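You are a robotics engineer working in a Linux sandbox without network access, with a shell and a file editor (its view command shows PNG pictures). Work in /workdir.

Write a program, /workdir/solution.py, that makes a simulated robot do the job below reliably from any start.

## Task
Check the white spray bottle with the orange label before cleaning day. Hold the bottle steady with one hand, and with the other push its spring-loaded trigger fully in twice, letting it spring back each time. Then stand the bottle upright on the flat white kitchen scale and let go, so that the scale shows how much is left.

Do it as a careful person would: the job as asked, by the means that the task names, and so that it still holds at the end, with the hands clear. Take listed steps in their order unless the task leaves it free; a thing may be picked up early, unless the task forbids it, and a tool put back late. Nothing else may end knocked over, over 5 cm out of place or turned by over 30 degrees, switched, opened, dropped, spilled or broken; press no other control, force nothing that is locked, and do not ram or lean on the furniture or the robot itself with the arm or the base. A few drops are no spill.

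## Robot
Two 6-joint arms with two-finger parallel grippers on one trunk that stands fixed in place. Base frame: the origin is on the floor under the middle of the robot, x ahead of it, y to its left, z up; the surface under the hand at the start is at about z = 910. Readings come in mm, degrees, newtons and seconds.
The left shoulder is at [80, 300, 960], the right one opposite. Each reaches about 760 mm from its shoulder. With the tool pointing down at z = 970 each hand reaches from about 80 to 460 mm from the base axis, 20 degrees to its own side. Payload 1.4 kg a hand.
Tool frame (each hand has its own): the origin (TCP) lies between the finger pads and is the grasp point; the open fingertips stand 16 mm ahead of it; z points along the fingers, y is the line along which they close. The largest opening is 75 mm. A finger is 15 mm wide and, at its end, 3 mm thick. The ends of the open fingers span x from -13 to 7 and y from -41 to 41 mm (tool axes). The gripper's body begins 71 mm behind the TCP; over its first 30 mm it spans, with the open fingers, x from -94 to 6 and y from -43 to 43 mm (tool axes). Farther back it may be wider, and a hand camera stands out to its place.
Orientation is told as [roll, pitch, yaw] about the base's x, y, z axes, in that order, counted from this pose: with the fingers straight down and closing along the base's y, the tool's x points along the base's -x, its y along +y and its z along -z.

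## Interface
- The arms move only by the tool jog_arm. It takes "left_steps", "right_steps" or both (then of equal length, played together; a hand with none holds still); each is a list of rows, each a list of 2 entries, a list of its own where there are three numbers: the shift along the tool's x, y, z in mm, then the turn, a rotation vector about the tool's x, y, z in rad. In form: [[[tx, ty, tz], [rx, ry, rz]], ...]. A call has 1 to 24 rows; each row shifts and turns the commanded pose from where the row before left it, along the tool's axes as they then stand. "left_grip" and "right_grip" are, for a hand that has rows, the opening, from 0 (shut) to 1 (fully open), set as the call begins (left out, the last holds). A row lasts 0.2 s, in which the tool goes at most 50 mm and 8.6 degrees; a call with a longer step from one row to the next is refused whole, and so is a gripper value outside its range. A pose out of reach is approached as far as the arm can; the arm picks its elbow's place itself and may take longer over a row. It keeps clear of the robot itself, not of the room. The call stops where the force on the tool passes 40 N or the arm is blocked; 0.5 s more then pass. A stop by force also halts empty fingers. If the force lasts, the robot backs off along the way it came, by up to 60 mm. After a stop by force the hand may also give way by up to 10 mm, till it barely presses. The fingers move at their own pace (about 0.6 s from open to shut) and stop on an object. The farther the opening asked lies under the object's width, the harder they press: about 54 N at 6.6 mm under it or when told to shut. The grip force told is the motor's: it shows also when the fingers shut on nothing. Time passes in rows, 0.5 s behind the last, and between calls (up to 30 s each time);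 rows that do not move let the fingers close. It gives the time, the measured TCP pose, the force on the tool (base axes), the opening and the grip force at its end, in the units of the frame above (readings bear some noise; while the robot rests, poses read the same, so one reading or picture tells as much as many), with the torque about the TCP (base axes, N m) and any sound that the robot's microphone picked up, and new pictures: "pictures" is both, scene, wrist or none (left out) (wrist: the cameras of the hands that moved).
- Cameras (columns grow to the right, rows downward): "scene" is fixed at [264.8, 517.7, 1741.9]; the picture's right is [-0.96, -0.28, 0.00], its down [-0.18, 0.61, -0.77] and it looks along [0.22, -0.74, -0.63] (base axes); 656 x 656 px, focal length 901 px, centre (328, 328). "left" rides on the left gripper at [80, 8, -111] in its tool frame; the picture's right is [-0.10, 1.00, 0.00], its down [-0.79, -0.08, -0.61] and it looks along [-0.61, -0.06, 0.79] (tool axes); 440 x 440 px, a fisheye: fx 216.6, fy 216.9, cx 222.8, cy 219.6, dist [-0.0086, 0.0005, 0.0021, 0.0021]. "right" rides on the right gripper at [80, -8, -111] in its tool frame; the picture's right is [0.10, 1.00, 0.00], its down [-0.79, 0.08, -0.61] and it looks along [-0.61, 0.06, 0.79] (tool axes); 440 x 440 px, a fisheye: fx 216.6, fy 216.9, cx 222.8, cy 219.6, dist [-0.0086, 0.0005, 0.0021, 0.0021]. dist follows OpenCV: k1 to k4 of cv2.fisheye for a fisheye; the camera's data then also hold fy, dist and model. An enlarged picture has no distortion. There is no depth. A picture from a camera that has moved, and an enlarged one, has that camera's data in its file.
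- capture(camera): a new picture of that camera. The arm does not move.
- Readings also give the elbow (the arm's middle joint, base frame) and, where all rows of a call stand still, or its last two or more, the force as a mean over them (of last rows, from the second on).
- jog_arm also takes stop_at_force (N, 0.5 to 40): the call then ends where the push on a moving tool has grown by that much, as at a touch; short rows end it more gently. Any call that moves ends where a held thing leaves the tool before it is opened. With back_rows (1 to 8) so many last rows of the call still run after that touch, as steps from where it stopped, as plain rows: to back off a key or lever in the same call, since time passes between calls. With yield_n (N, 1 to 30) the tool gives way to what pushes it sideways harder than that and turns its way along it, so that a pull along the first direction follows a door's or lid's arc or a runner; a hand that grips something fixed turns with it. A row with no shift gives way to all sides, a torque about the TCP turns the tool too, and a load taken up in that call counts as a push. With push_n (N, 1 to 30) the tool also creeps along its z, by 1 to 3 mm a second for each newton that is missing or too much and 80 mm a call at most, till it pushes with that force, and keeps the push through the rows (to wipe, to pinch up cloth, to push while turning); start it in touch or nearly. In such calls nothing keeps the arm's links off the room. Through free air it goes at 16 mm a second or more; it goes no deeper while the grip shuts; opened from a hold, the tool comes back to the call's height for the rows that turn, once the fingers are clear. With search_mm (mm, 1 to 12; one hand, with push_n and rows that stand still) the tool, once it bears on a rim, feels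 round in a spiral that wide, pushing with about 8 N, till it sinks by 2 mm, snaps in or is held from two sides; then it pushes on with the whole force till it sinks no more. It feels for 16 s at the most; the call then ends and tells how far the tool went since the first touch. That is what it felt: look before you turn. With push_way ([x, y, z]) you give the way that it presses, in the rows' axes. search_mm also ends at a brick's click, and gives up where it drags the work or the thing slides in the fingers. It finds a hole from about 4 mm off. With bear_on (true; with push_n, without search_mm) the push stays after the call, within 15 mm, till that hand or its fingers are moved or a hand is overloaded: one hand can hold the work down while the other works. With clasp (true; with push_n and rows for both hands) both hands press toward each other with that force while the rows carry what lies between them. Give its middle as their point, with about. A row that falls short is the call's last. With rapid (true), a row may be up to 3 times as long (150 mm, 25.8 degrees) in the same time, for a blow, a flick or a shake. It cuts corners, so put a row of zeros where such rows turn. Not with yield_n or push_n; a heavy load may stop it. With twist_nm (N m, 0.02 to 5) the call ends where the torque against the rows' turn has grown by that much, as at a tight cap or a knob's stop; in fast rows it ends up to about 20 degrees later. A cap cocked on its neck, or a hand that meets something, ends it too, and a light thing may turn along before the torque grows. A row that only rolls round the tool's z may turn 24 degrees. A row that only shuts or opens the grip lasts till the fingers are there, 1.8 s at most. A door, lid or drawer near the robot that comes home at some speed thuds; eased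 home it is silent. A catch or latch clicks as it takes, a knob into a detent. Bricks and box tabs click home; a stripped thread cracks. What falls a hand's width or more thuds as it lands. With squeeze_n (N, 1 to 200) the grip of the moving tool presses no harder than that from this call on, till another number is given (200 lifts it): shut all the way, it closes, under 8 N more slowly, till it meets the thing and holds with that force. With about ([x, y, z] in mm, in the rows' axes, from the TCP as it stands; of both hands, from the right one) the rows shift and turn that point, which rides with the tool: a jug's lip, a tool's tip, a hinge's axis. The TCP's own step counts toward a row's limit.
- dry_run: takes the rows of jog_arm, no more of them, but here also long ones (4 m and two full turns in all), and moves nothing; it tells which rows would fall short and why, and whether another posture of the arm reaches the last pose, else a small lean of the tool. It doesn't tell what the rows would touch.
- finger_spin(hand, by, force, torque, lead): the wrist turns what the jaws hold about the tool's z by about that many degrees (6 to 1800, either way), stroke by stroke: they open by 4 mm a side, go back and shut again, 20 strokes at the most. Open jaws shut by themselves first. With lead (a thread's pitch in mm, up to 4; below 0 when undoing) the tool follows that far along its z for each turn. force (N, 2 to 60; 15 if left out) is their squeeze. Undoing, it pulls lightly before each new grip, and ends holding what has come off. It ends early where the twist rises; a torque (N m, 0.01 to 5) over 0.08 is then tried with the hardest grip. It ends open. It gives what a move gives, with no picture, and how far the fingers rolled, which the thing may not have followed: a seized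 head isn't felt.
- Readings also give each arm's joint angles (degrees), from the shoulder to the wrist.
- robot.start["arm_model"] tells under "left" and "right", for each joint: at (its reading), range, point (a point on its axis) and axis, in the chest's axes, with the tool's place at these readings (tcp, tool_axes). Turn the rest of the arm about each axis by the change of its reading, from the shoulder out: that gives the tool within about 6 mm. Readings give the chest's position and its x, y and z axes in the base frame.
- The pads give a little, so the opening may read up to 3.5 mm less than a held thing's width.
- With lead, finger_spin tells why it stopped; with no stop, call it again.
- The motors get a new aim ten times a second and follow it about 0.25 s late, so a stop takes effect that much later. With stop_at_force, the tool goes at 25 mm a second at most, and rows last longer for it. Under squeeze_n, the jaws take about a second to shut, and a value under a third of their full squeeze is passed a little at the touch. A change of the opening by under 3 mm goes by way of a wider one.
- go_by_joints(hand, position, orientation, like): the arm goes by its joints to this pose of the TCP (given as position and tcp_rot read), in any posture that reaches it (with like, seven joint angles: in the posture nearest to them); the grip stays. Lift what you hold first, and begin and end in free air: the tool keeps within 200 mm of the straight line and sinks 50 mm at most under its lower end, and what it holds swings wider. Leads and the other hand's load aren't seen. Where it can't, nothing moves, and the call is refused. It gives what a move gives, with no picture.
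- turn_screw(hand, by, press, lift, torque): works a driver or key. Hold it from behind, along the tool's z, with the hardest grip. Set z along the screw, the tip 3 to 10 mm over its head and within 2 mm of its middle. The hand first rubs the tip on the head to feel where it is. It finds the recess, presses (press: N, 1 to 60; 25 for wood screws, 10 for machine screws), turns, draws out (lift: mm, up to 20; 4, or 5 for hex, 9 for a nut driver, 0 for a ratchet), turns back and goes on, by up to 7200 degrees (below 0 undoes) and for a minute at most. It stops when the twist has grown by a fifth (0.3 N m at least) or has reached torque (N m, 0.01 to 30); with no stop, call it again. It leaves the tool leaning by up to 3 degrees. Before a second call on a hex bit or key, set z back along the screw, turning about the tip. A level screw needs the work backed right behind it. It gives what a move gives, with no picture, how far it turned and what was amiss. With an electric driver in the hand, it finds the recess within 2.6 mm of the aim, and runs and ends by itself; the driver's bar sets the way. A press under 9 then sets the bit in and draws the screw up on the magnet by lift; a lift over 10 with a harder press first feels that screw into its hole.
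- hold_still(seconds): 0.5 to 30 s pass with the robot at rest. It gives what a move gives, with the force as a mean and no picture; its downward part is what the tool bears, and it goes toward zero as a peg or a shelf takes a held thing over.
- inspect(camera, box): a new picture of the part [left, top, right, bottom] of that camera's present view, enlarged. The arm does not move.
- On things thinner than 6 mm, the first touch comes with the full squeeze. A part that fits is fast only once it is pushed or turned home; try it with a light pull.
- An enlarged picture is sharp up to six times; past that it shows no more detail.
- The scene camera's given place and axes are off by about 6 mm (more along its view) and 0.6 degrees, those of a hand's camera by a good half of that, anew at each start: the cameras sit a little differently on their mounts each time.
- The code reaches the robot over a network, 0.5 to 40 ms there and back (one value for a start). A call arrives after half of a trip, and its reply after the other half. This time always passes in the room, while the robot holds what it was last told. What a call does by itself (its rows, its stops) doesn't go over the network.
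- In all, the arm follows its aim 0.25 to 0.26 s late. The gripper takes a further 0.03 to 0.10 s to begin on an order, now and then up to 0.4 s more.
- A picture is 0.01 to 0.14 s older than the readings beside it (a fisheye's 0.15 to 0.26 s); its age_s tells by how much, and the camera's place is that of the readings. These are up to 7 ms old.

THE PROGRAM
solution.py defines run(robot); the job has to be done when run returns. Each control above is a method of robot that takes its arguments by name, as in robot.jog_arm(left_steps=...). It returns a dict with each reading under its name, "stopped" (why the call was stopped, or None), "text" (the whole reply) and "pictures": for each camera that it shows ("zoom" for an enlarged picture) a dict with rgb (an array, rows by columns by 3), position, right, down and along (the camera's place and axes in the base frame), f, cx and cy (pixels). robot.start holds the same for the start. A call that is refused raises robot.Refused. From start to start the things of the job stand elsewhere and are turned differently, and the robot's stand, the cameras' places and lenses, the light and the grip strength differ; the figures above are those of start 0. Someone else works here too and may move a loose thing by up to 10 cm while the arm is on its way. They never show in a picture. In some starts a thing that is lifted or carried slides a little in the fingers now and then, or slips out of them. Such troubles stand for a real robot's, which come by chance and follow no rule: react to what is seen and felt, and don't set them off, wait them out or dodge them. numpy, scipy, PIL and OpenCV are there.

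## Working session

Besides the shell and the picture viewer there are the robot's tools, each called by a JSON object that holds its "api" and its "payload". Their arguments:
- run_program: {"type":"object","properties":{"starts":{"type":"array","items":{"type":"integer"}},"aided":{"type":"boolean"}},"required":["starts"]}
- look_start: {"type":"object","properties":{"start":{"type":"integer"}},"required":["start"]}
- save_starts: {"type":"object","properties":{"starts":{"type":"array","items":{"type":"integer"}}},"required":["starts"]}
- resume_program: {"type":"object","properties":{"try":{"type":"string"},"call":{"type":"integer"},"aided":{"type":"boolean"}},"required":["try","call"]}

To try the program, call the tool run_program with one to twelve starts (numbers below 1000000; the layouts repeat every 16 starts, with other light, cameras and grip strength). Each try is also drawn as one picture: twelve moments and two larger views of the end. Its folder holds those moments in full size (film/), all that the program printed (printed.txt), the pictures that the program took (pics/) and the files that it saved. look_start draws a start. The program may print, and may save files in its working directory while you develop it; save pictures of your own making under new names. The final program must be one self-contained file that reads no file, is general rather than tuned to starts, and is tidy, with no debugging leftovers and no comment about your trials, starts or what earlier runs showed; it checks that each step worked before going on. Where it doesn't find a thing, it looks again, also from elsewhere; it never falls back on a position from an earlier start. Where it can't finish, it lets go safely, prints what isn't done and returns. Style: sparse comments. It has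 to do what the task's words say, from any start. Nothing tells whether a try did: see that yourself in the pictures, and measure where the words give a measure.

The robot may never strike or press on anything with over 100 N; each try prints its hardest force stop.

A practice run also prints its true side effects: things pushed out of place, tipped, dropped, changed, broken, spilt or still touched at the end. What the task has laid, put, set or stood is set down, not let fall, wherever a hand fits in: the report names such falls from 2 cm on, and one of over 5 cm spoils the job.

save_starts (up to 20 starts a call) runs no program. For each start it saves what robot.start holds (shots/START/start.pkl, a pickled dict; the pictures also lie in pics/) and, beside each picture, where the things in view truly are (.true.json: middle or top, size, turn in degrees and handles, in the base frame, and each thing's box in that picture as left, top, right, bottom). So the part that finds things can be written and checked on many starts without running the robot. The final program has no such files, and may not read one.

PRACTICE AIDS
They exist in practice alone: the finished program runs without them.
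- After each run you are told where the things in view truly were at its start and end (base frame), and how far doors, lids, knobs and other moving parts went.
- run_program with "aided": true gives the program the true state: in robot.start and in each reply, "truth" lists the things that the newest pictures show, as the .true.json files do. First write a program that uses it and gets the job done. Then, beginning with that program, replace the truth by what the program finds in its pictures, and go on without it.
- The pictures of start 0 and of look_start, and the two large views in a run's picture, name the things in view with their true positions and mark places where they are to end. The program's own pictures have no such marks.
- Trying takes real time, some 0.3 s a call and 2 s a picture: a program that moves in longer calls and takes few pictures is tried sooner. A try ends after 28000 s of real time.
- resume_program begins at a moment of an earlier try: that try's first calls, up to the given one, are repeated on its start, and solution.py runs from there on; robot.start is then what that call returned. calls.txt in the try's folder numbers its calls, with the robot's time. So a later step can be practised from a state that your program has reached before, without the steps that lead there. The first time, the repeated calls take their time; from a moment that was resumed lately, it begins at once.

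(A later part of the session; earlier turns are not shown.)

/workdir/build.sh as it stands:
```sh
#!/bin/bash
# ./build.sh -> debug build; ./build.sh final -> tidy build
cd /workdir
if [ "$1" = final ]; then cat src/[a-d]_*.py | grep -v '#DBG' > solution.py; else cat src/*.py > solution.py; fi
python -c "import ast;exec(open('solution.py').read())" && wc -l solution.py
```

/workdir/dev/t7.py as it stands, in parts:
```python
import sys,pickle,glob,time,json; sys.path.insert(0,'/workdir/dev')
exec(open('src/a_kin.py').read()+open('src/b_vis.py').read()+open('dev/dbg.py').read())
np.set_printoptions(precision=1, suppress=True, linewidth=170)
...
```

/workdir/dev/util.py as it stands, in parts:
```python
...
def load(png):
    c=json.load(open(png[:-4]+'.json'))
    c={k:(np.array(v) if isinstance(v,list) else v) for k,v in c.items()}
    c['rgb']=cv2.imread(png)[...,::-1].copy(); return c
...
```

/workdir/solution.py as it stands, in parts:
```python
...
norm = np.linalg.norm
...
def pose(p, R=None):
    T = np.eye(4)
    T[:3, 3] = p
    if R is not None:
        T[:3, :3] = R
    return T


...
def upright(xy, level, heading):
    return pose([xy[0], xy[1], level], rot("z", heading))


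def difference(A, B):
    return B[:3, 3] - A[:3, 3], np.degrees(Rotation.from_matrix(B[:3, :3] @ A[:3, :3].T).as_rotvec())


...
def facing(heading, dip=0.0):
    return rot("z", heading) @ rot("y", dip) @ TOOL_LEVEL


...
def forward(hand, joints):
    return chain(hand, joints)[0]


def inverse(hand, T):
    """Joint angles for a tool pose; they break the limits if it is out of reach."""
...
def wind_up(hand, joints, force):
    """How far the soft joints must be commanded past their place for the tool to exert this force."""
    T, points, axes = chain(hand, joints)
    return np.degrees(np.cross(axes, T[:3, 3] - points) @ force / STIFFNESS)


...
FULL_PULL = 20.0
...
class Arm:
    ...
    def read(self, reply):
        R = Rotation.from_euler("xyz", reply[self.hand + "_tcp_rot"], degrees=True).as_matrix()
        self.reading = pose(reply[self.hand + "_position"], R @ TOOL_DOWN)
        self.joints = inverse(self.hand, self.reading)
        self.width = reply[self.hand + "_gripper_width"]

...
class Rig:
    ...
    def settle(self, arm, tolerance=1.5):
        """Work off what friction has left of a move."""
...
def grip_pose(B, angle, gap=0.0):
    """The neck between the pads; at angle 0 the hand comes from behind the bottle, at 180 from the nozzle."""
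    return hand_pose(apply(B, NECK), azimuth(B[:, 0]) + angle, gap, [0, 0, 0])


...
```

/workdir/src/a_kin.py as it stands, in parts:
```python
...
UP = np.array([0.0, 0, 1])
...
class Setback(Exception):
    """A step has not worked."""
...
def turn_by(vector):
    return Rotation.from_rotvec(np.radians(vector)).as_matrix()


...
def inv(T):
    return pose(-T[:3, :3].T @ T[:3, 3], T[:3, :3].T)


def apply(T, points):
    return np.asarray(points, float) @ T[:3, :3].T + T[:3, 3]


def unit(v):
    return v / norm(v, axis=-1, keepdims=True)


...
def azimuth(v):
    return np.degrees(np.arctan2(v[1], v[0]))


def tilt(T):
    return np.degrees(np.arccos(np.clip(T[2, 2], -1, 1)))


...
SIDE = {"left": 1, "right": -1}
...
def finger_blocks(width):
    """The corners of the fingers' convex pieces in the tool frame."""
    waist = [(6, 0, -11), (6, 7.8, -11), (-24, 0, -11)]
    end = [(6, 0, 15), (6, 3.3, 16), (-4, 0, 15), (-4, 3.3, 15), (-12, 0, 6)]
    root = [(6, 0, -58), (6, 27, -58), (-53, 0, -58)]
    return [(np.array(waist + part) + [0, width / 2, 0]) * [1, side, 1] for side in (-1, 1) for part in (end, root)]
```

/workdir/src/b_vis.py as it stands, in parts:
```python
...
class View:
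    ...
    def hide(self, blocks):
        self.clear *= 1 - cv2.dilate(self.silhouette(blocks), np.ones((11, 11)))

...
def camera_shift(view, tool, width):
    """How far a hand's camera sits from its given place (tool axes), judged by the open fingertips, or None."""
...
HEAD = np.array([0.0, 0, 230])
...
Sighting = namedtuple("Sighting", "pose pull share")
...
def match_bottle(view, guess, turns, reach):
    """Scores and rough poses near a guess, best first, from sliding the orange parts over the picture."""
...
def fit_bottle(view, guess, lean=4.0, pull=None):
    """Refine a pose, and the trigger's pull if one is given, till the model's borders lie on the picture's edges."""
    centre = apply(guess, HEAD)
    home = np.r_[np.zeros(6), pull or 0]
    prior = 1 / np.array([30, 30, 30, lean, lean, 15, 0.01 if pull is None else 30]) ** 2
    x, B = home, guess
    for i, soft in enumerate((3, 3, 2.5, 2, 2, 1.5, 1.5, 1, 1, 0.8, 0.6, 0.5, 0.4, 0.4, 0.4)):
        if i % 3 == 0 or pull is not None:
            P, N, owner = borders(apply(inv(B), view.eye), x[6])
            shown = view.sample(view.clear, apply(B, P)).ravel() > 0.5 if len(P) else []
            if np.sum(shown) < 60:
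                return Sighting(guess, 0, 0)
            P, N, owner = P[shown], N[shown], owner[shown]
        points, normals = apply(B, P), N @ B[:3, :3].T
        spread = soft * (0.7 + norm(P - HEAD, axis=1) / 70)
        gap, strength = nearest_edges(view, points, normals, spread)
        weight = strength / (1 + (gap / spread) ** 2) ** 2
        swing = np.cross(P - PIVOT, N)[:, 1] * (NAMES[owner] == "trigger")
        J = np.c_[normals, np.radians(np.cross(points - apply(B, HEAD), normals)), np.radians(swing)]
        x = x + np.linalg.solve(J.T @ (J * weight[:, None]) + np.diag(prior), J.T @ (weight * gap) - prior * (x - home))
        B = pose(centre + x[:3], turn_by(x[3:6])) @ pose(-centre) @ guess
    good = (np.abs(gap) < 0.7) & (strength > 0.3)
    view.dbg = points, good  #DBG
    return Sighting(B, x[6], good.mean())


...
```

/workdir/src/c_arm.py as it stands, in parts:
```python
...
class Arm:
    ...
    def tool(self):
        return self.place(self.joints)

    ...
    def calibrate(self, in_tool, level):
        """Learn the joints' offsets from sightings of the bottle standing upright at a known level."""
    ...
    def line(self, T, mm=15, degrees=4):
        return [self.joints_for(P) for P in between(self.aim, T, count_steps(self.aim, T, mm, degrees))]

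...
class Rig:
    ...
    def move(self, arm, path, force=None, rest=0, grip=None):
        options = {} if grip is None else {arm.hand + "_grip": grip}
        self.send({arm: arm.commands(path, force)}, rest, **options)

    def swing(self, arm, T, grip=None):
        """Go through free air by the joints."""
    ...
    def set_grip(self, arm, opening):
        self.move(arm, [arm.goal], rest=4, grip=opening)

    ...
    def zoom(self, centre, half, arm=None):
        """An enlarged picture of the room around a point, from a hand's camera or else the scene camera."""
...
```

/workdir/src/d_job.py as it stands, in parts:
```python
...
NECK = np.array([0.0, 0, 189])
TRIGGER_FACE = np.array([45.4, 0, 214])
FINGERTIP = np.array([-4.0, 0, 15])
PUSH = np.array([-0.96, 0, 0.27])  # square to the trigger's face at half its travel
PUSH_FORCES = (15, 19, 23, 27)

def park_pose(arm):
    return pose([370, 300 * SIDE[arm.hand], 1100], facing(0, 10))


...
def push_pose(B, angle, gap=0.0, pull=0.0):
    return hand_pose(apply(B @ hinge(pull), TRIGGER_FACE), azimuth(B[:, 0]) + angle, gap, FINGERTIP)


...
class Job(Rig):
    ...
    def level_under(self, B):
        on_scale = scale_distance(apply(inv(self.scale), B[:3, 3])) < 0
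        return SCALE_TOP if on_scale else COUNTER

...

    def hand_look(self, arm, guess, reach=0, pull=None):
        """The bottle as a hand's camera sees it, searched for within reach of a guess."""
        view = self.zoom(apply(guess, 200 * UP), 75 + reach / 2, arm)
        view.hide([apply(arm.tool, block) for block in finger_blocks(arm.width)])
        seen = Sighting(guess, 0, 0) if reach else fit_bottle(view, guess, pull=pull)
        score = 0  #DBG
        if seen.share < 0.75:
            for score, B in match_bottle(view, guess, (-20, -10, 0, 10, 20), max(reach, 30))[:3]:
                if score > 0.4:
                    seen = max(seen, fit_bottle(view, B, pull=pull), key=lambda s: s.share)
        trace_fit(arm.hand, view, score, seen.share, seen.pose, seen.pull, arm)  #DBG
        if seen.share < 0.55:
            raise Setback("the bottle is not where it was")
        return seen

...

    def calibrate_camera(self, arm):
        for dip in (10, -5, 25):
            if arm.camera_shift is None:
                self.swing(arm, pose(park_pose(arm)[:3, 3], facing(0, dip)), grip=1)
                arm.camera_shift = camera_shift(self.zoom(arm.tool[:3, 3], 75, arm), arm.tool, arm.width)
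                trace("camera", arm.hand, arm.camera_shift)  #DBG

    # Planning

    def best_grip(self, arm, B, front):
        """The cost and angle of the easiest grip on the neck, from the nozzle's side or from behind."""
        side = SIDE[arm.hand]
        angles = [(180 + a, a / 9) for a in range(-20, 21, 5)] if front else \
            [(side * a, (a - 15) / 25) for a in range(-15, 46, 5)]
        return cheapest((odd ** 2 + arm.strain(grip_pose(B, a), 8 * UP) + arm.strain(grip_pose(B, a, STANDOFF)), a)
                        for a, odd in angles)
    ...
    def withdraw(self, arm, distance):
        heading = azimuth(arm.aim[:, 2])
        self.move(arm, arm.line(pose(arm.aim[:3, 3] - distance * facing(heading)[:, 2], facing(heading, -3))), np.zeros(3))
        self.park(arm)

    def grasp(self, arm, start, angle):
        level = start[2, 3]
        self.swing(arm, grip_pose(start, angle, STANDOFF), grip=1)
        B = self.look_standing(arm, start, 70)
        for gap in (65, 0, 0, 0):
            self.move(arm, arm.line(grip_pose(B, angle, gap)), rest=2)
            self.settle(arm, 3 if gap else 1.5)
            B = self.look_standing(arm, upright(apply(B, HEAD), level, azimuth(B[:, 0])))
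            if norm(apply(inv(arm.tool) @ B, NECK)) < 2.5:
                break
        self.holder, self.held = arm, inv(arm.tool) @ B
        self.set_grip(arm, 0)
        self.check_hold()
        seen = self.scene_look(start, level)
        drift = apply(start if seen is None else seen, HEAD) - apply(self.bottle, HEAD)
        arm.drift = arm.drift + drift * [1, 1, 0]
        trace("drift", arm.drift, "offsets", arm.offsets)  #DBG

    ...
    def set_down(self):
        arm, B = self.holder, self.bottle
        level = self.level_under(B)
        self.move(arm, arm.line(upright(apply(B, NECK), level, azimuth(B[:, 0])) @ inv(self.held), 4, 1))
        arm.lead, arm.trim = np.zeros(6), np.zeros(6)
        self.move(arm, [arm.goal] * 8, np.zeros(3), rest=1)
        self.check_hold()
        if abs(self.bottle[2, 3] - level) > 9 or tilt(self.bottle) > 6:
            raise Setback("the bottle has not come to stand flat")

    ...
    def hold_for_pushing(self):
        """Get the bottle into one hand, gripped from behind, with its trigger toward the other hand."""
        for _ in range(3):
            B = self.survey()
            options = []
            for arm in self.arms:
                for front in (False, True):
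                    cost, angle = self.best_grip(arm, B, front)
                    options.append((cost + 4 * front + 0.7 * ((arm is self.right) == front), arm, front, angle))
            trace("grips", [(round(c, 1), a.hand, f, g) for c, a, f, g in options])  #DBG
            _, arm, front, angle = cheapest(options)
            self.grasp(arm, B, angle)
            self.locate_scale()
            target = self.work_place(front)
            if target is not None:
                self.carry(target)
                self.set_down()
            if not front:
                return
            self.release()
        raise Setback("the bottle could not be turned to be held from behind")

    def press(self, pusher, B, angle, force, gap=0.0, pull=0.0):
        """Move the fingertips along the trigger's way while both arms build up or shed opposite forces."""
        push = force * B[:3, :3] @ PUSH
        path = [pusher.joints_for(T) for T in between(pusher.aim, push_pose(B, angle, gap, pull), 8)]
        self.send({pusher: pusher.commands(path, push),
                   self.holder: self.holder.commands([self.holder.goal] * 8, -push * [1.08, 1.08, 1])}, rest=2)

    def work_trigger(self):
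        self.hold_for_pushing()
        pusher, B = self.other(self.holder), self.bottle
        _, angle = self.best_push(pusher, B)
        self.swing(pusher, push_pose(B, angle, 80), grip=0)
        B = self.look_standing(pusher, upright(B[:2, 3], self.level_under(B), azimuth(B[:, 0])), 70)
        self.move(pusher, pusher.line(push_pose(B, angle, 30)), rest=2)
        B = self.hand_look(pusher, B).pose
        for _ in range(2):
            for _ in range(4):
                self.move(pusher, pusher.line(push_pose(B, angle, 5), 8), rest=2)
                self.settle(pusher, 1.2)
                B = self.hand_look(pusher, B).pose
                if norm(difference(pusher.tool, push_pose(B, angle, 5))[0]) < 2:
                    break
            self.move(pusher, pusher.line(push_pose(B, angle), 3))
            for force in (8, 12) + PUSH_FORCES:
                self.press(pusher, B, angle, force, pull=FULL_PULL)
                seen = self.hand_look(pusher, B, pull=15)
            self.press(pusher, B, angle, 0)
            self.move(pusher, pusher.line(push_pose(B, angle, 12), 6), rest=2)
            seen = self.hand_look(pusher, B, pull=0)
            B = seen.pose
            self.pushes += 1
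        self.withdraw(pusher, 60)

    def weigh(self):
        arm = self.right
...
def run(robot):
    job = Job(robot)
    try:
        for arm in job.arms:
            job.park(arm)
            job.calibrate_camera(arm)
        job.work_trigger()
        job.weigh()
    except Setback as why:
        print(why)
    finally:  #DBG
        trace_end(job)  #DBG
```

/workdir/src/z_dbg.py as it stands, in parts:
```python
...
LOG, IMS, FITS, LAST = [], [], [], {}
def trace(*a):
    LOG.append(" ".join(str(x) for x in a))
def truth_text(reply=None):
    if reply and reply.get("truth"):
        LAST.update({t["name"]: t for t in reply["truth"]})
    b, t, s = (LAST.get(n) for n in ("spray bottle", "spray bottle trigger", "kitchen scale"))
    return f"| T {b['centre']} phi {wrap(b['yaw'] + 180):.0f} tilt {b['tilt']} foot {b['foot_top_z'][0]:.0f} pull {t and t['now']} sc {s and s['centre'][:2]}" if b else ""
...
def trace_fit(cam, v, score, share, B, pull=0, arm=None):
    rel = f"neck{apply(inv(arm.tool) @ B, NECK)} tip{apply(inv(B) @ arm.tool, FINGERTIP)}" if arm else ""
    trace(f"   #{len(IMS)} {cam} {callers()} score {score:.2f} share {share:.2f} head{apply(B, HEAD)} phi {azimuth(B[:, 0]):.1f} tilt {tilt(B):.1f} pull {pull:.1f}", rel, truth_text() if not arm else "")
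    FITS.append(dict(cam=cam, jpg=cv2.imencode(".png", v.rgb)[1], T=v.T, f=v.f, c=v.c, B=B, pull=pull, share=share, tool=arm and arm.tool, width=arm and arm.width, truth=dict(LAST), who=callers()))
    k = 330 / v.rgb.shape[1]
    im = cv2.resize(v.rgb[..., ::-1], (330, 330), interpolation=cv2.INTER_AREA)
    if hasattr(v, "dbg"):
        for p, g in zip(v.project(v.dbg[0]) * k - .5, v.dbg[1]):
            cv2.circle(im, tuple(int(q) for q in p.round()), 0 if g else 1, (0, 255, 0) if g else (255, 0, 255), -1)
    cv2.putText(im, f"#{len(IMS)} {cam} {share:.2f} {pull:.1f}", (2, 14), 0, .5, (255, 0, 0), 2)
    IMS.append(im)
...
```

View /workdir/runs/009_start6/sheet0.jpg

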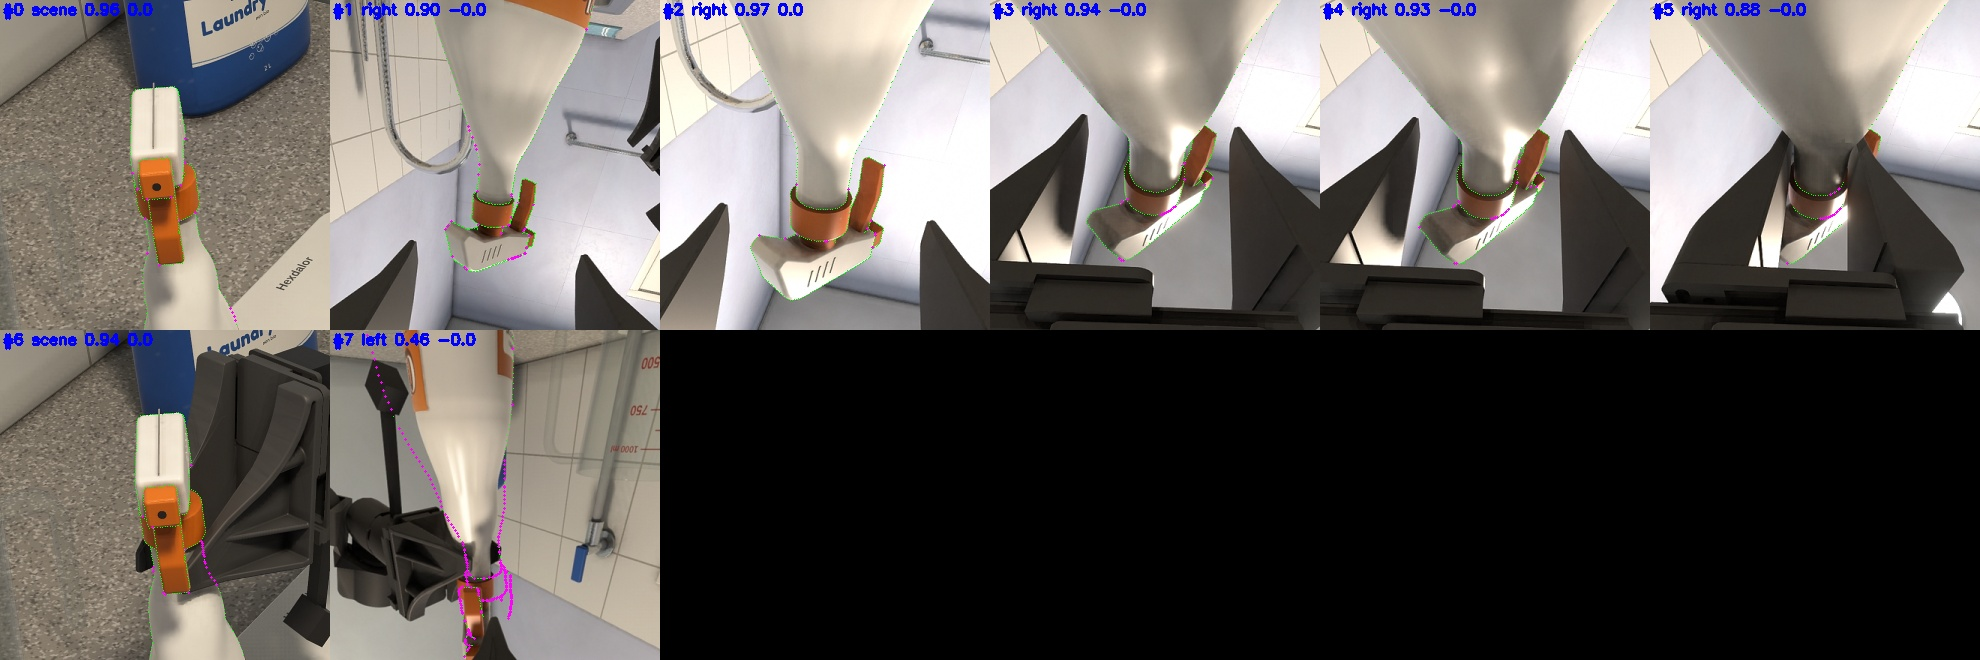

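View /workdir/runs/009_start6/film.png

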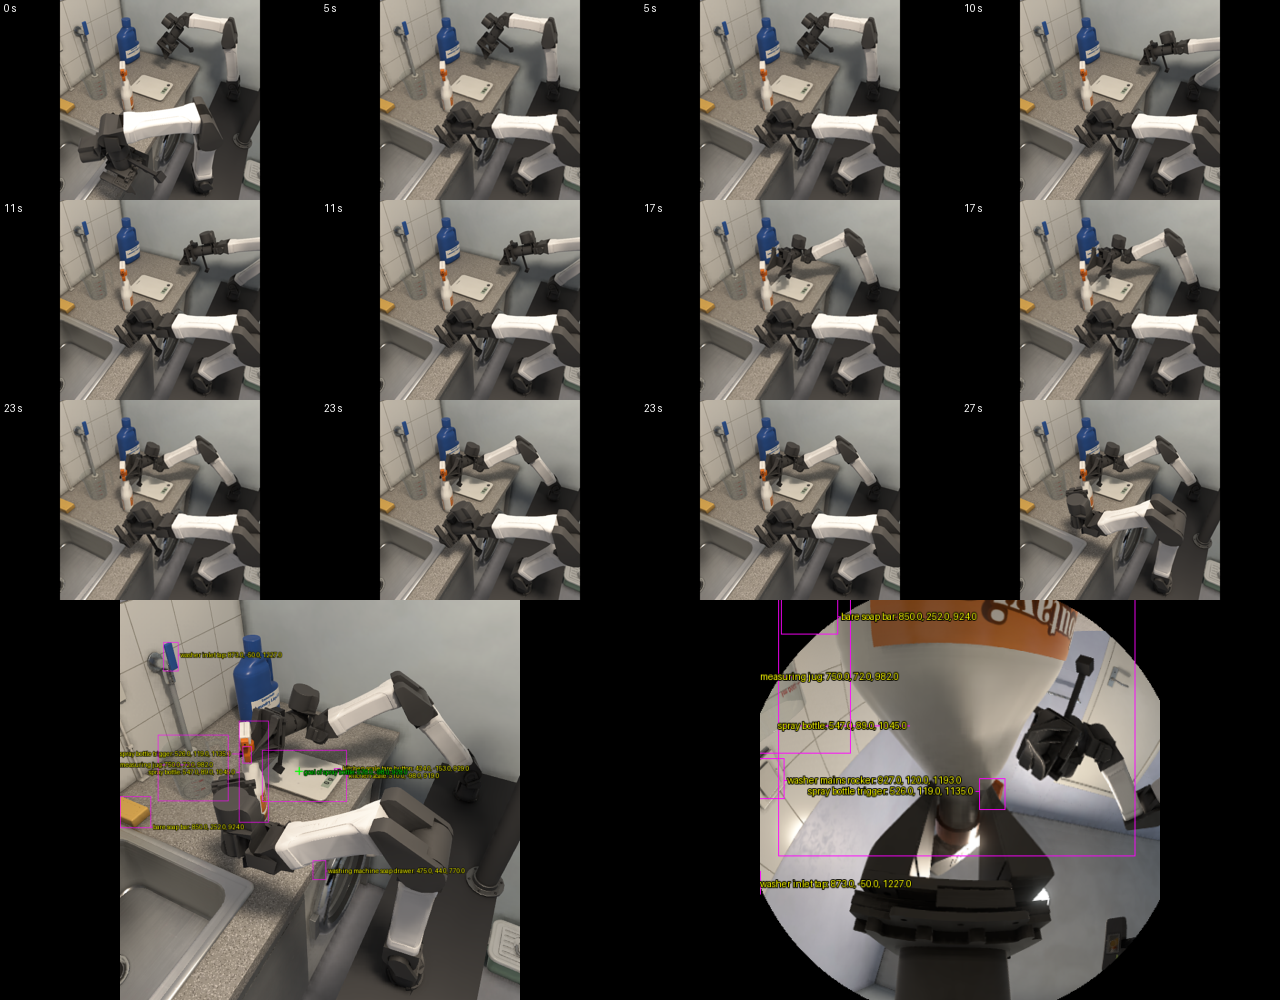

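```bash
cd /workdir && python - <<'E'
exec(open('solution.py').read())
for p,a,d in (([370,300,1100],0,10),([370,300,1150],0,20),([400,300,1150],0,20),([400,300,1120],0,30),([370,300,1120],0,40),([400,330,1180],0,10),([420,330,1120],0,20),([380,300,1100],0,45)):
    print(p,a,d,inverse('left',pose(p,facing(a,d))))
for p,a in (((510,-50),0),((510,-50),-20),((510,-200),0),((528,-290),20),((550,0),40)):
    print(p,a,inverse('right',grip_pose(upright(p,910,a),0,130)),inverse('right',grip_pose(upright(p,910,a),0,0)))
E
```

```text
[370, 300, 1100] 0 10 [  0.  -45.4 140.1   5.3   0.    0. ]
[370, 300, 1150] 0 20 [  0.  -35.4 116.2  29.2   0.    0. ]
[400, 300, 1150] 0 20 [  0.  -29.2 113.7  25.5   0.    0. ]
[400, 300, 1120] 0 30 [  0.  -23.8 109.8  33.9   0.    0. ]
[370, 300, 1120] 0 40 [  0.  -21.4 101.2  50.2   0.    0. ]
[400, 330, 1180] 0 10 [  9.3 -33.1 117.4  15.9  -9.1   1.6]
[420, 330, 1120] 0 20 [  7.8 -26.2 119.2  17.1  -7.3   2.7]
[380, 300, 1100] 0 45 [  0.  -16.6  99.9  51.7   0.    0. ]
(510, -50) 0 [ 58.4  -8.8 130.6 -31.7 -58.4   0. ] [ 41.9  13.3 119.  -55.6 -41.1  -8.9]
(510, -50) -20 [ 64.   12.3 108.8 -31.  -84.    0. ] [ 46.9  25.  106.2 -65.4 -64.9 -22.1]
(510, -200) 0 [ 33.  -37.7 147.4 -19.6 -33.    0. ] [ 19.7  -3.6 136.7 -53.7 -19.4  -3.6]
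(528, -290) 20 [-25.7 -29.9 144.1 -24.2  45.7   0. ] [ -9.   -0.2 133.7 -54.9  28.5   5.5]
(550, 0) 40 [ 22.6 -10.8 132.2 -31.4  17.4   0. ] [ 27.9  18.9 110.5 -49.7  11.9   2.1]
```

```bash
cd /workdir && python - <<'E'
s=open('src/d_job.py').read()
s=s.replace("pose([370, 300 * SIDE[arm.hand], 1100], facing(0, 10))","pose([380, 300 * SIDE[arm.hand], 1110], facing(0, 40))")
a=s.index("    def hand_look(");b=s.index("    # Planning")
s=s[:a]+'''    def hand_view(self, arm, guess, half):
        view = self.zoom(apply(guess, 205 * UP), half, arm)
        view.hide([apply(arm.tool, block) for block in finger_blocks(arm.width)])
        return view

    def hand_search(self, arm, guess):
        """The bottle as a hand's camera sees it, from a guess that may be some centimetres and degrees off."""
        _, guess = match_bottle(self.hand_view(arm, guess, 130), guess, (-15, 0, 15), 70)[0]
        view = self.hand_view(arm, guess, 85)
        centre = apply(guess, HEAD)
        seen = Sighting(guess, 0, 0)
        for roll in (0, -4, 4, -8, 8):
            rolled = pose(centre, turn_by(roll * unit(centre - view.eye))) @ pose(-centre) @ guess
            for score, B in match_bottle(view, rolled, range(-20, 21, 10), 20)[:2]:
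                if score > 0.5 and seen.share < 0.85:
                    seen = max(seen, fit_bottle(view, B), key=lambda s: s.share)
        trace_fit(arm.hand, view, score, seen.share, seen.pose, seen.pull, arm)  #DBG
        if seen.share < 0.55:
            raise Setback("the bottle is not where it was")
        return seen

    def hand_look(self, arm, guess, pull=None):
        view = self.hand_view(arm, guess, 70)
        seen = fit_bottle(view, guess, pull=pull)
        if seen.share < 0.75:
            for score, B in match_bottle(view, guess, range(-30, 31, 10), 30)[:3]:
                seen = max(seen, fit_bottle(view, B, pull=pull), key=lambda s: s.share)
        trace_fit(arm.hand, view, 0, seen.share, seen.pose, seen.pull, arm)  #DBG
        if seen.share < 0.55:
            raise Setback("the bottle is not where it was")
        return seen

    def look_standing(self, arm, guess, level, first=False):
        if arm.camera_shift is None and arm.width > 70:
            arm.camera_shift = camera_shift(self.zoom(arm.tool[:3, 3], 75, arm), arm.tool, arm.width)
            trace("camera", arm.hand, arm.camera_shift)  #DBG
        seen = (self.hand_search if first else self.hand_look)(arm, guess).pose
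        if tilt(seen) > (7 if arm.sightings else 15):
            raise Setback("the bottle does not stand upright")
        in_tool = inv(arm.tool) @ seen
        arm.calibrate(in_tool, level)
        return arm.tool @ in_tool

'''+s[b:]
s=s.replace("B = self.look_standing(arm, start, 70)","B = self.look_standing(arm, start, level, first=True)")
s=s.replace("B = self.look_standing(arm, upright(apply(B, HEAD), level, azimuth(B[:, 0])))","B = self.look_standing(arm, B, level)")
s=s.replace('''        self.swing(pusher, push_pose(B, angle, 80), grip=0)
        B = self.look_standing(pusher, upright(B[:2, 3], self.level_under(B), azimuth(B[:, 0])), 70)
        self.move(pusher, pusher.line(push_pose(B, angle, 30)), rest=2)
        B = self.hand_look(pusher, B).pose
''','''        level = self.level_under(B)
        self.swing(pusher, push_pose(B, angle, 80), grip=1)
        B = self.look_standing(pusher, B, level, first=True)
        self.move(pusher, pusher.line(push_pose(B, angle, 25)), rest=2)
        B = self.look_standing(pusher, B, level)
        self.set_grip(pusher, 0)
''')
s=s.replace("            job.calibrate_camera(arm)\n","")
s=s.replace("round(c, 1)","round(float(min(c, 99)), 1)")
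open('src/d_job.py','w').write(s)
s=open('src/b_vis.py').read()
s=s.replace("    view.dbg = points, good  #DBG\n","    if good.mean() > getattr(view, 'dbg', (0, np.zeros(1)))[1].mean(): view.dbg = points, good  #DBG\n")
open('src/b_vis.py','w').write(s)
E
./build.sh
```

```text
1015 solution.py
```

{"api": "run_program", "payload": {"starts": [6], "aided": true}}

```text
start 6: the program ran to its end; ended at 5 s after 3 calls; force stops 0; side effects: none; picture: runs/010_start6/film.png
truly, at the start (base frame, mm): spray bottle middle [548.0, 89.0, 1045.0], turned -55.0 degrees; spray bottle trigger middle [526.0, 119.0, 1135.0], turned to -0.0 degrees (shut 0.0, open 20.0); kitchen scale pan top [528.0, -98.0, 928.0], turned -90.0 degrees; kitchen scale tare button middle [424.0, -153.0, 929.0], slid to -0.0 (shut 0.0, open 2.0); kitchen scale middle [510.0, -98.0, 919.0], turned -90.0 degrees; laundry detergent middle [810.0, -330.0, 1051.0], turned -98.0 degrees; washing machine program dial middle [384.0, -137.0, 776.0], turned to 0.0 degrees (shut 0.0, open 315.0); lid middle [810.0, -330.0, 1176.0], turned -98.0 degrees; washing machine soap drawer middle [475.0, 44.0, 770.0], slid to 0.0 (shut 0.0, open 200.0)
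truly, at the end (base frame, mm): spray bottle middle [548.0, 89.0, 1045.0], turned -55.0 degrees; spray bottle trigger middle [526.0, 119.0, 1135.0], turned to -0.0 degrees (shut 0.0, open 20.0); kitchen scale pan top [528.0, -98.0, 928.0], turned -90.0 degrees; kitchen scale tare button middle [424.0, -153.0, 929.0], slid to -0.0 (shut 0.0, open 2.0); kitchen scale middle [510.0, -98.0, 919.0], turned -90.0 degrees; washing machine program dial middle [384.0, -137.0, 776.0], turned to 0.0 degrees (shut 0.0, open 315.0); washing machine soap drawer middle [475.0, 44.0, 770.0], slid to 0.0 (shut 0.0, open 200.0); lid middle [810.0, -330.0, 1176.0], turned -98.0 degrees; measuring jug middle [750.0, 72.0, 982.0], turned -120.0 degrees; laundry detergent middle [810.0, -330.0, 1051.0], turned -98.0 degrees
truly, parts that move: spray bottle trigger turns from 0 (shut) to 20 (open) degrees: -0 at the start, -0 to -0 on the way, -0 at the end; kitchen scale tare button slides from 0 (shut) to 2 (open) mm: -0 at the start, -0 to -0 on the way, -0 at the end; washing machine program dial turns from 0 (shut) to 315 (open) degrees: 0 at the start, 0 to 0 on the way, 0 at the end; washing machine soap drawer slides from 0 (shut) to 200 (open) mm: 0 at the start, 0 to 0 on the way, 0 at the end
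the scale or the standing bottle was not found
```

```bash
cd /workdir && sed -n '/^work/,$p' runs/010_start6/trace.txt | cut -c1-330
```

```text
(no output)
```

```bash
cd /workdir && cat runs/010_start6/trace.txt | cut -c1-200; ls runs/010_start6/pics; cp runs/010_start6/pics/$(ls runs/010_start6/pics | grep scene.png | tail -1) pics/a.png
```

```text
2.8 swing<park  l [ 379.  299. 1112.] az -1 e[-0.8 -1.4  1.7][-0.4 -0.3 -0.1] ff[0. 0. 0.] F[2. 1. 3.] w74.9 | T [548.0, 89.0, 1045.0] phi 125 tilt 0 foot 910 pull -0.0 sc [510.0, -98.0]
5.1 swing<park  r [ 379. -298. 1111.] az 0 e[-0.9  1.5  1. ][ 0.3 -0.4  0. ] ff[0. 0. 0.] F[ 2. -0.  2.] w74.8 | T [548.0, 89.0, 1045.0] phi 125 tilt 0 foot 910 pull -0.0 sc [510.0, -98.0]
scale [530. 380.] 0 0.44
000_left.json
000_left.png
000_right.json
000_right.png
000_scene.json
000_scene.png
004_scene.json
004_scene.png
```

View /workdir/pics/a.png

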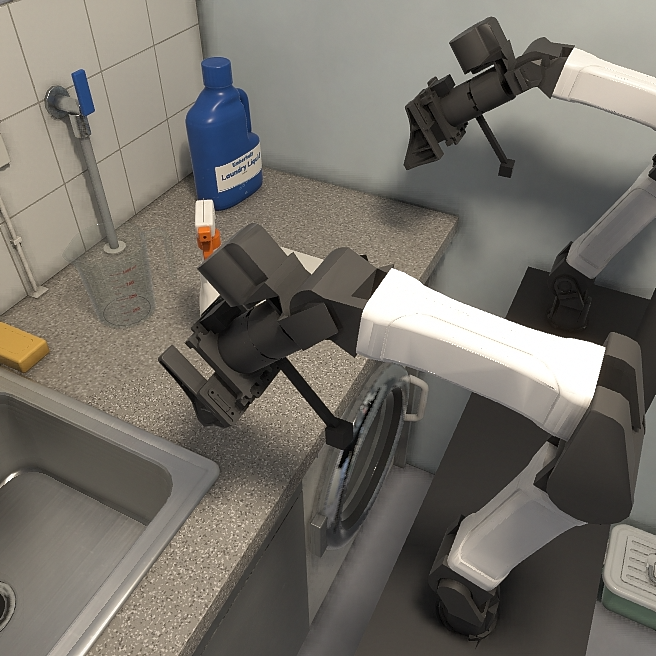

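```bash
cd /workdir && sed -i 's/pose(\[380, 300 \* SIDE\[arm.hand\], 1110\], facing(0, 40))/pose([385, 300 * SIDE[arm.hand], 1010], facing(0, 33))/' src/d_job.py && ./build.sh
```

```text
1015 solution.py
```

{"api": "run_program", "payload": {"starts": [6], "aided": true}}

```text
start 6: the program ran to its end; ended at 58 s after 54 calls; force stops 0; side effects: spray is still touched; spray trigger is still touched; picture: runs/011_start6/film.png
truly, at the start (base frame, mm): spray bottle middle [548.0, 89.0, 1045.0], turned -55.0 degrees; spray bottle trigger middle [526.0, 119.0, 1135.0], turned to -0.0 degrees (shut 0.0, open 20.0); kitchen scale pan top [528.0, -98.0, 928.0], turned -90.0 degrees; kitchen scale tare button middle [424.0, -153.0, 929.0], slid to -0.0 (shut 0.0, open 2.0); kitchen scale middle [510.0, -98.0, 919.0], turned -90.0 degrees; laundry detergent middle [810.0, -330.0, 1051.0], turned -98.0 degrees; washing machine program dial middle [384.0, -137.0, 776.0], turned to 0.0 degrees (shut 0.0, open 315.0); lid middle [810.0, -330.0, 1176.0], turned -98.0 degrees; washing machine soap drawer middle [475.0, 44.0, 770.0], slid to 0.0 (shut 0.0, open 200.0)
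truly, at the end (base frame, mm): spray bottle middle [560.0, 88.0, 1045.0], turned -59.0 degrees; spray bottle trigger middle [542.0, 118.0, 1136.0], turned to 1.6 degrees (shut 0.0, open 20.0); kitchen scale pan top [528.0, -98.0, 928.0], turned -90.0 degrees; measuring jug middle [750.0, 72.0, 982.0], turned -120.0 degrees; kitchen scale middle [510.0, -98.0, 919.0], turned -90.0 degrees; kitchen scale tare button middle [424.0, -153.0, 929.0], slid to -0.0 (shut 0.0, open 2.0); washing machine soap drawer middle [475.0, 44.0, 770.0], slid to 0.0 (shut 0.0, open 200.0); washer inlet tap middle [873.0, -50.0, 1227.0], turned to 90.0 degrees (shut 0.0, open 90.0); bare soap bar middle [850.0, 252.0, 924.0], turned -180.0 degrees; washer mains rocker middle [927.0, 120.0, 1193.0], turned to 7.0 degrees (shut -7.0, open 7.0); washing machine program dial middle [384.0, -137.0, 776.0], turned to 0.0 degrees (shut 0.0, open 315.0)
truly, parts that move: spray bottle trigger turns from 0 (shut) to 20 (open) degrees: -0 at the start, -0 to 20 on the way, 1.6 at the end; kitchen scale tare button slides from 0 (shut) to 2 (open) mm: -0 at the start, -0 to -0 on the way, -0 at the end; washing machine program dial turns from 0 (shut) to 315 (open) degrees: 0 at the start, 0 to 0 on the way, 0 at the end; washing machine soap drawer slides from 0 (shut) to 200 (open) mm: 0 at the start, 0 to 0 on the way, 0 at the end; washer inlet tap turns from 0 (shut) to 90 (open) degrees: 90 at the start, 90 to 90 on the way, 90 at the end; washer mains rocker turns from -7 (shut) to 7 (open) degrees: 7 at the start, 7 to 7 on the way, 7 at the end
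a move was stopped (stopped in row 10 (right hand): the arm was blocked; the commanded pose is now the measured one)
```

```bash
cd /workdir && sed -n '/^work/,$p' runs/011_start6/trace.txt | sed 's/ sc \[.*//; s/  */ /g'
```

```text
work -0.47549052062068076 -0.47549052062068076
22.3 swing<work_trigger l [ 472. 203. 1116.] az -54 e[ 0.3 0.3 -3.6][0.1 0.5 0.2] ff[0. 0. 0.] F[-4. 0. -1.] w74.9 | T [547.0, 89.0, 1045.0] phi 125 tilt 0 foot 910 pull -0.0
camera left [-1.9 0.8 6.1]
 #6 left hand_search<look_standing score 0.91 share 0.87 head[ 527.5 87.5 1162.7] phi 125.0 tilt 5.6 pull 0.0 neck[ 1.7 -20.1 127.6] tip[113.2 -17.5 190.1] 
24.4 work_trigger l [ 481. 157. 1114.] az -55 e[-0.5 -0.4 -4.1][-0.2 0.8 -0.1] ff[0. 0. 0.] F[-4. 2. -1.] w74.9 | T [547.0, 89.0, 1045.0] phi 125 tilt 0 foot 910 pull -0.0
 #7 left hand_look<look_standing score 0.00 share 0.84 head[ 530.3 83.2 1142.4] phi 125.4 tilt 0.7 pull 0.0 neck[24.5 -1.6 86.4] tip[ 74.4 -2.4 208.3] 
26.5 set_grip<work_trigger l [ 479. 154. 1114.] az -56 e[ 0.4 -0.7 -3.1][-0.3 0.7 0.2] ff[0. 0. 0.] F[-1. 0. -1.] w0.0 | T [547.0, 89.0, 1045.0] phi 125 tilt 0 foot 910 pull -0.0
28.2 work_trigger l [ 490. 134. 1115.] az -56 e[ 0.5 0.4 -3.1][ 0. 0.5 -0.1] ff[0. 0. 0.] F[-4. 1. -1.] w0.0 | T [547.0, 89.0, 1045.0] phi 125 tilt 0 foot 910 pull -0.0
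29.2 settle<work_trigger l [ 490. 133. 1116.] az -56 e[ 0.7 -0.1 -2. ][ 0. 0.3 -0.1] ff[0. 0. 0.] F[-4. 1. -1.] w0.0 | T [547.0, 89.0, 1045.0] phi 125 tilt 0 foot 910 pull -0.0
30.1 settle<work_trigger l [ 491. 133. 1117.] az -56 e[ 0.8 -0.3 -1.5][-0.1 0.3 -0. ] ff[0. 0. 0.] F[-0. 2. -2.] w0.0 | T [547.0, 89.0, 1045.0] phi 125 tilt 0 foot 910 pull -0.0
31.0 settle<work_trigger l [ 491. 134. 1117.] az -56 e[ 1. 0.2 -1.5][-0. 0.2 -0. ] ff[0. 0. 0.] F[-0. 1. -2.] w0.0 | T [547.0, 89.0, 1045.0] phi 125 tilt 0 foot 910 pull -0.0
32.0 settle<work_trigger l [ 491. 133. 1117.] az -56 e[ 0.9 0.1 -1.1][-0. 0.3 -0. ] ff[0. 0. 0.] F[ 1. 1. -4.] w0.0 | T [547.0, 89.0, 1045.0] phi 125 tilt 0 foot 910 pull -0.0
32.9 settle<work_trigger l [ 490. 133. 1120.] az -56 e[-0.1 0. 2.1][-0.1 -0.1 0.1] ff[0. 0. 0.] F[3. 0. 0.] w0.0 | T [547.0, 89.0, 1045.0] phi 125 tilt 0 foot 910 pull -0.0
 #8 left hand_look<work_trigger score 0.00 share 0.86 head[ 525.1 82.5 1140.5] phi 124.1 tilt 0.8 pull 0.0 neck[31.1 0.5 58.1] tip[ 48.1 0.7 216.9] 
34.2 work_trigger l [ 487. 135. 1121.] az -56 e[-2.1 -0.4 3. ][ 0.1 -0.5 -0.3] ff[0. 0. 0.] F[ 4. -1. -0.] w0.0 | T [547.0, 89.0, 1045.0] phi 125 tilt 0 foot 910 pull -0.0
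35.1 settle<work_trigger l [ 487. 136. 1120.] az -56 e[-1.7 0.1 2.7][ 0.1 -0.5 -0.1] ff[0. 0. 0.] F[ 3. -1. -1.] w0.0 | T [547.0, 89.0, 1045.0] phi 125 tilt 0 foot 910 pull -0.0
36.0 settle<work_trigger l [ 488. 136. 1120.] az -56 e[-1.1 0.7 2.7][-0. -0.5 0.1] ff[0. 0. 0.] F[-1. 0. 2.] w0.0 | T [547.0, 89.0, 1045.0] phi 125 tilt 0 foot 910 pull -0.0
37.0 settle<work_trigger l [ 488. 136. 1119.] az -56 e[-0.9 0.2 1.2][-0. -0.2 0.1] ff[0. 0. 0.] F[-0. -0. 1.] w0.0 | T [547.0, 89.0, 1045.0] phi 125 tilt 0 foot 910 pull -0.0
37.9 settle<work_trigger l [ 489. 136. 1116.] az -56 e[-0. 0. -1.9][0. 0.4 0. ] ff[0. 0. 0.] F[-3. -1. 0.] w0.0 | T [547.0, 89.0, 1045.0] phi 125 tilt 0 foot 910 pull -0.0
38.8 settle<work_trigger l [ 489. 136. 1114.] az -56 e[ 0.5 0.4 -3.5][0. 0.6 0. ] ff[0. 0. 0.] F[-3. -0. 0.] w0.0 | T [547.0, 89.0, 1045.0] phi 125 tilt 0 foot 910 pull -0.0
 #9 left hand_look<work_trigger score 0.00 share 0.85 head[ 525.7 85.3 1139.4] phi 124.4 tilt 0.7 pull 0.0 neck[25.6 1.4 59.5] tip[ 48.5 1.1 211.5] 
40.1 work_trigger l [ 490. 138. 1114.] az -55 e[ 0.7 -0.6 -2.2][-0.1 0.3 0.1] ff[0. 0. 0.] F[2. 0. 2.] w0.0 | T [547.0, 89.0, 1045.0] phi 125 tilt 0 foot 910 pull -0.0
41.0 settle<work_trigger l [ 490. 138. 1115.] az -55 e[ 0.7 -0.1 -1.4][-0.2 0.2 0.1] ff[0. 0. 0.] F[ 0. -0. 1.] w0.0 | T [547.0, 89.0, 1045.0] phi 125 tilt 0 foot 910 pull -0.0
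42.0 settle<work_trigger l [ 490. 138. 1114.] az -55 e[ 0.9 -0.2 -2.4][0.1 0.2 0.1] ff[0. 0. 0.] F[ 2. -1. -1.] w0.0 | T [547.0, 89.0, 1045.0] phi 125 tilt 0 foot 910 pull -0.0
42.9 settle<work_trigger l [ 490. 138. 1114.] az -55 e[ 0.9 -0.4 -2.3][0.1 0.3 0.1] ff[0. 0. 0.] F[ 2. -0. -1.] w0.0 | T [547.0, 89.0, 1045.0] phi 125 tilt 0 foot 910 pull -0.0
43.8 settle<work_trigger l [ 489. 139. 1116.] az -56 e[-0.1 0.7 -0.3][-0.1 -0. -0.2] ff[0. 0. 0.] F[ 1. -0. -0.] w0.0 | T [547.0, 89.0, 1045.0] phi 125 tilt 0 foot 910 pull -0.0
 #10 left hand_look<work_trigger score 0.00 share 0.86 head[ 526.2 84.8 1139.4] phi 124.5 tilt 0.6 pull -0.0 neck[28.6 -0.2 62. ] tip[ 51.6 -0.4 213.6] 
44.9 work_trigger l [ 492. 135. 1120.] az -55 e[-0.6 1. 3.8][-0.1 -0.2 0. ] ff[0. 0. 0.] F[-4. 2. 1.] w0.0 | T [548.0, 89.0, 1045.0] phi 125 tilt 0 foot 910 pull -0.0
47.4 press<work_trigger l [ 498. 127. 1119.] az -56 e[-1.5 3.4 4.8][ 0.3 -1. 0.2] ff[ 4.4 -6.3 2.2] F[-11. 9. -3.] w0.0 r [ 553. 91. 1098.] az 81 e[-0.8 1.9 -0.1][ 0.3 0.9 -0. ] ff[-4.7 6.8 -2.2] F[ 1. -9. 3.] w30.1 | T [549.0, 89.0, 1045.0] phi 125 tilt 0 foot 910 pull 12.6
 !! None ['heard: click']
 #11 left hand_look<work_trigger score 0.00 share 0.86 head[ 527.3 80. 1139.8] phi 123.8 tilt 0.7 pull 15.9 neck[30. -3.1 51. ] tip[ 41.3 -1.9 216.4] 
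50.2 press<work_trigger l [ 500. 125. 1120.] az -55 e[0.2 1.7 5.1][ 0.1 -1. 0.4] ff[ 6.5 -9.5 3.3] F[-10. 11. -5.] w0.0 r [ 552. 92. 1098.] az 81 e[-1.7 3.3 -0. ][0.3 1.2 0.1] ff[-7.1 10.2 -3.3] F[ 1. -12. 3.] w30.1 | T [550.0, 89.0, 1045.0] phi 124 tilt 1 foot 910 pull 15.7
 #12 left hand_look<work_trigger score 0.00 share 0.84 head[ 528.2 79. 1141.2] phi 123.5 tilt 0.8 pull 16.1 neck[28.9 -3.8 50. ] tip[ 40.3 -2.1 215.3] 
52.9 press<work_trigger l [ 501. 124. 1120.] az -55 e[1.1 0.1 5.3][-0.1 -1. 0.4] ff[ 8.2 -11.8 4.2] F[-10. 12. -6.] w0.0 r [ 551. 94. 1098.] az 81 e[-3.1 4.9 0.2][0.2 1.1 0.5] ff[-8.8 12.8 -4.2] F[ 9. -13. 5.] w30.1 | T [550.0, 89.0, 1045.0] phi 124 tilt 1 foot 910 pull 20.0
 #13 left hand_look<work_trigger score 0.00 share 0.84 head[ 527.9 79.6 1141.5] phi 123.6 tilt 0.8 pull 20.0 neck[28.5 -3.5 47.6] tip[ 37.9 -1.9 215.4] 
55.6 press<work_trigger l [ 501. 123. 1120.] az -55 e[ 1.2 -0.7 5.4][-0. -1.2 0.5] ff[ 10.3 -15. 5.3] F[-10. 15. -5.] w0.0 r [ 549. 95. 1098.] az 81 e[-4.6 5.9 -0.1][0.4 1.2 0.8] ff[-11.2 16.2 -5.3] F[ 8. -16. 6.] w30.1 | T [550.0, 90.0, 1045.0] phi 124 tilt 1 foot 910 pull 20.0
 #14 left hand_look<work_trigger score 0.00 share 0.84 head[ 527.9 78.9 1141.8] phi 123.5 tilt 0.8 pull 20.0 neck[28.3 -3.5 47.5] tip[ 37.8 -1.9 215.1] 
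58.5 press<work_trigger l [ 503. 130. 1119.] az -54 e[4. 6.4 5. ][-0. -0.9 1.5] ff[ 12.5 -18.1 6.4] F[-4. 5. -1.] w0.0 r [ 566. 88. 1098.] az 77 e[11.6 -0.4 0.1][ 0.7 0.9 -3.5] ff[-13.5 19.6 -6.4] F[-1. -2. 2.] w30.1 | T [560.0, 88.0, 1045.0] phi 121 tilt 1 foot 910 pull 1.6
 !! stopped in row 10 (right hand): the arm was blocked; the commanded pose is now the measured one ['stops so far: 1', 'stopped in row 10 (right hand): the arm was blocked; the commanded pose is now the measured one']
```

```bash
cd /workdir && python - <<'E'
s=open('src/d_job.py').read()
s=s.replace("TRIGGER_FACE = np.array([45.4, 0, 214])","TRIGGER_FACE = np.array([45.0, 0, 211])").replace("FINGERTIP = np.array([-4.0, 0, 15])","FINGERTIP = np.array([-4.0, 0, 16])").replace("(15, 19, 23, 27)","(14, 17, 20)")
a=s.index("        for _ in range(2):\n            for _ in range(4):");b=s.index("        self.withdraw(pusher, 60)")
s=s[:a]+'''        for _ in range(2):
            for _ in range(4):
                self.move(pusher, pusher.line(push_pose(B, angle, 8), 8), rest=2)
                self.settle(pusher, 2.5)
                B = self.hand_look(pusher, B).pose
                if norm(difference(pusher.tool, push_pose(B, angle, 8))[0]) < 3:
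                    break
            self.move(pusher, pusher.line(push_pose(B, angle), 3))
            for force in PUSH_FORCES:
                self.press(pusher, B, angle, force, pull=FULL_PULL)
                seen = self.hand_look(pusher, B, pull=17)
                if seen.pull > 19:
                    break
            self.press(pusher, B, angle, 0)
            self.move(pusher, pusher.line(push_pose(B, angle, 12), 6), rest=2)
            seen = self.hand_look(pusher, B, pull=0)
            B = seen.pose
            self.pushes += 1
'''+s[b:]
s=s.replace("self.settle(arm, 3 if gap else 1.5)","self.settle(arm, 5 if gap else 2.5)").replace("NECK)) < 2.5","NECK)) < 3")
open('src/d_job.py','w').write(s)
s=open('src/z_dbg.py').read()
s=s.replace('truth_text() if not arm else "")','truth_text() if not arm else ("Tpull", LAST.get("spray bottle trigger", {}).get("now")) if pull > 1 else "")')
open('src/z_dbg.py','w').write(s)
E
./build.sh; python - <<'E'
exec(open('/workdir/solution.py').read())
T=pose([554,89,1098],facing(81,-10));q=inverse('right',T)
for F in ([-11.2,16.2,-5.3],[-13.5,19.6,-6.4],[0,0,9],[0,0,12]):
    w=wind_up('right',q,np.array(F));d=difference(T,forward('right',q+w));print(q,w,*d,norm(d[0]),norm(d[1]))
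for f in pickle.load(open('/workdir/runs/011_start6/fits.pkl','rb'))[-4:]: print(f['pull'],f['truth']['spray bottle trigger']['now'])
E
```

```text
1017 solution.py
[ 25.2  43.3  74.6 -45.4  54.6  14.3] [ 8.9  1.9  1.7  4.9 13.5  3.4] [-105.7   65.5  -51.5] [-7.   9.3 22.4] 134.61728230887232 25.25815196193767
[ 25.2  43.3  74.6 -45.4  54.6  14.3] [10.7  2.3  2.   5.9 16.3  4.1] [-129.    74.6  -60.8] [-8.5 11.2 27. ] 160.97352619521217 30.506232993321547
[ 25.2  43.3  74.6 -45.4  54.6  14.3] [ 0.  -3.8 -2.7 -8.6 -2.2  0. ] [-8.5 -7.8 85.6] [  7.3 -13.2  -2. ] 86.40826739127742 15.23641024431258
[ 25.2  43.3  74.6 -45.4  54.6  14.3] [  0.   -5.1  -3.5 -11.5  -2.9   0. ] [-14.7 -12.1 113.9] [  9.8 -17.6  -2.6] 115.52583373703536 20.31426898775065
15.851293668259899 12.6
16.132079882924867 15.7
19.976368981076607 20.0
19.974576281721372 20.0
```

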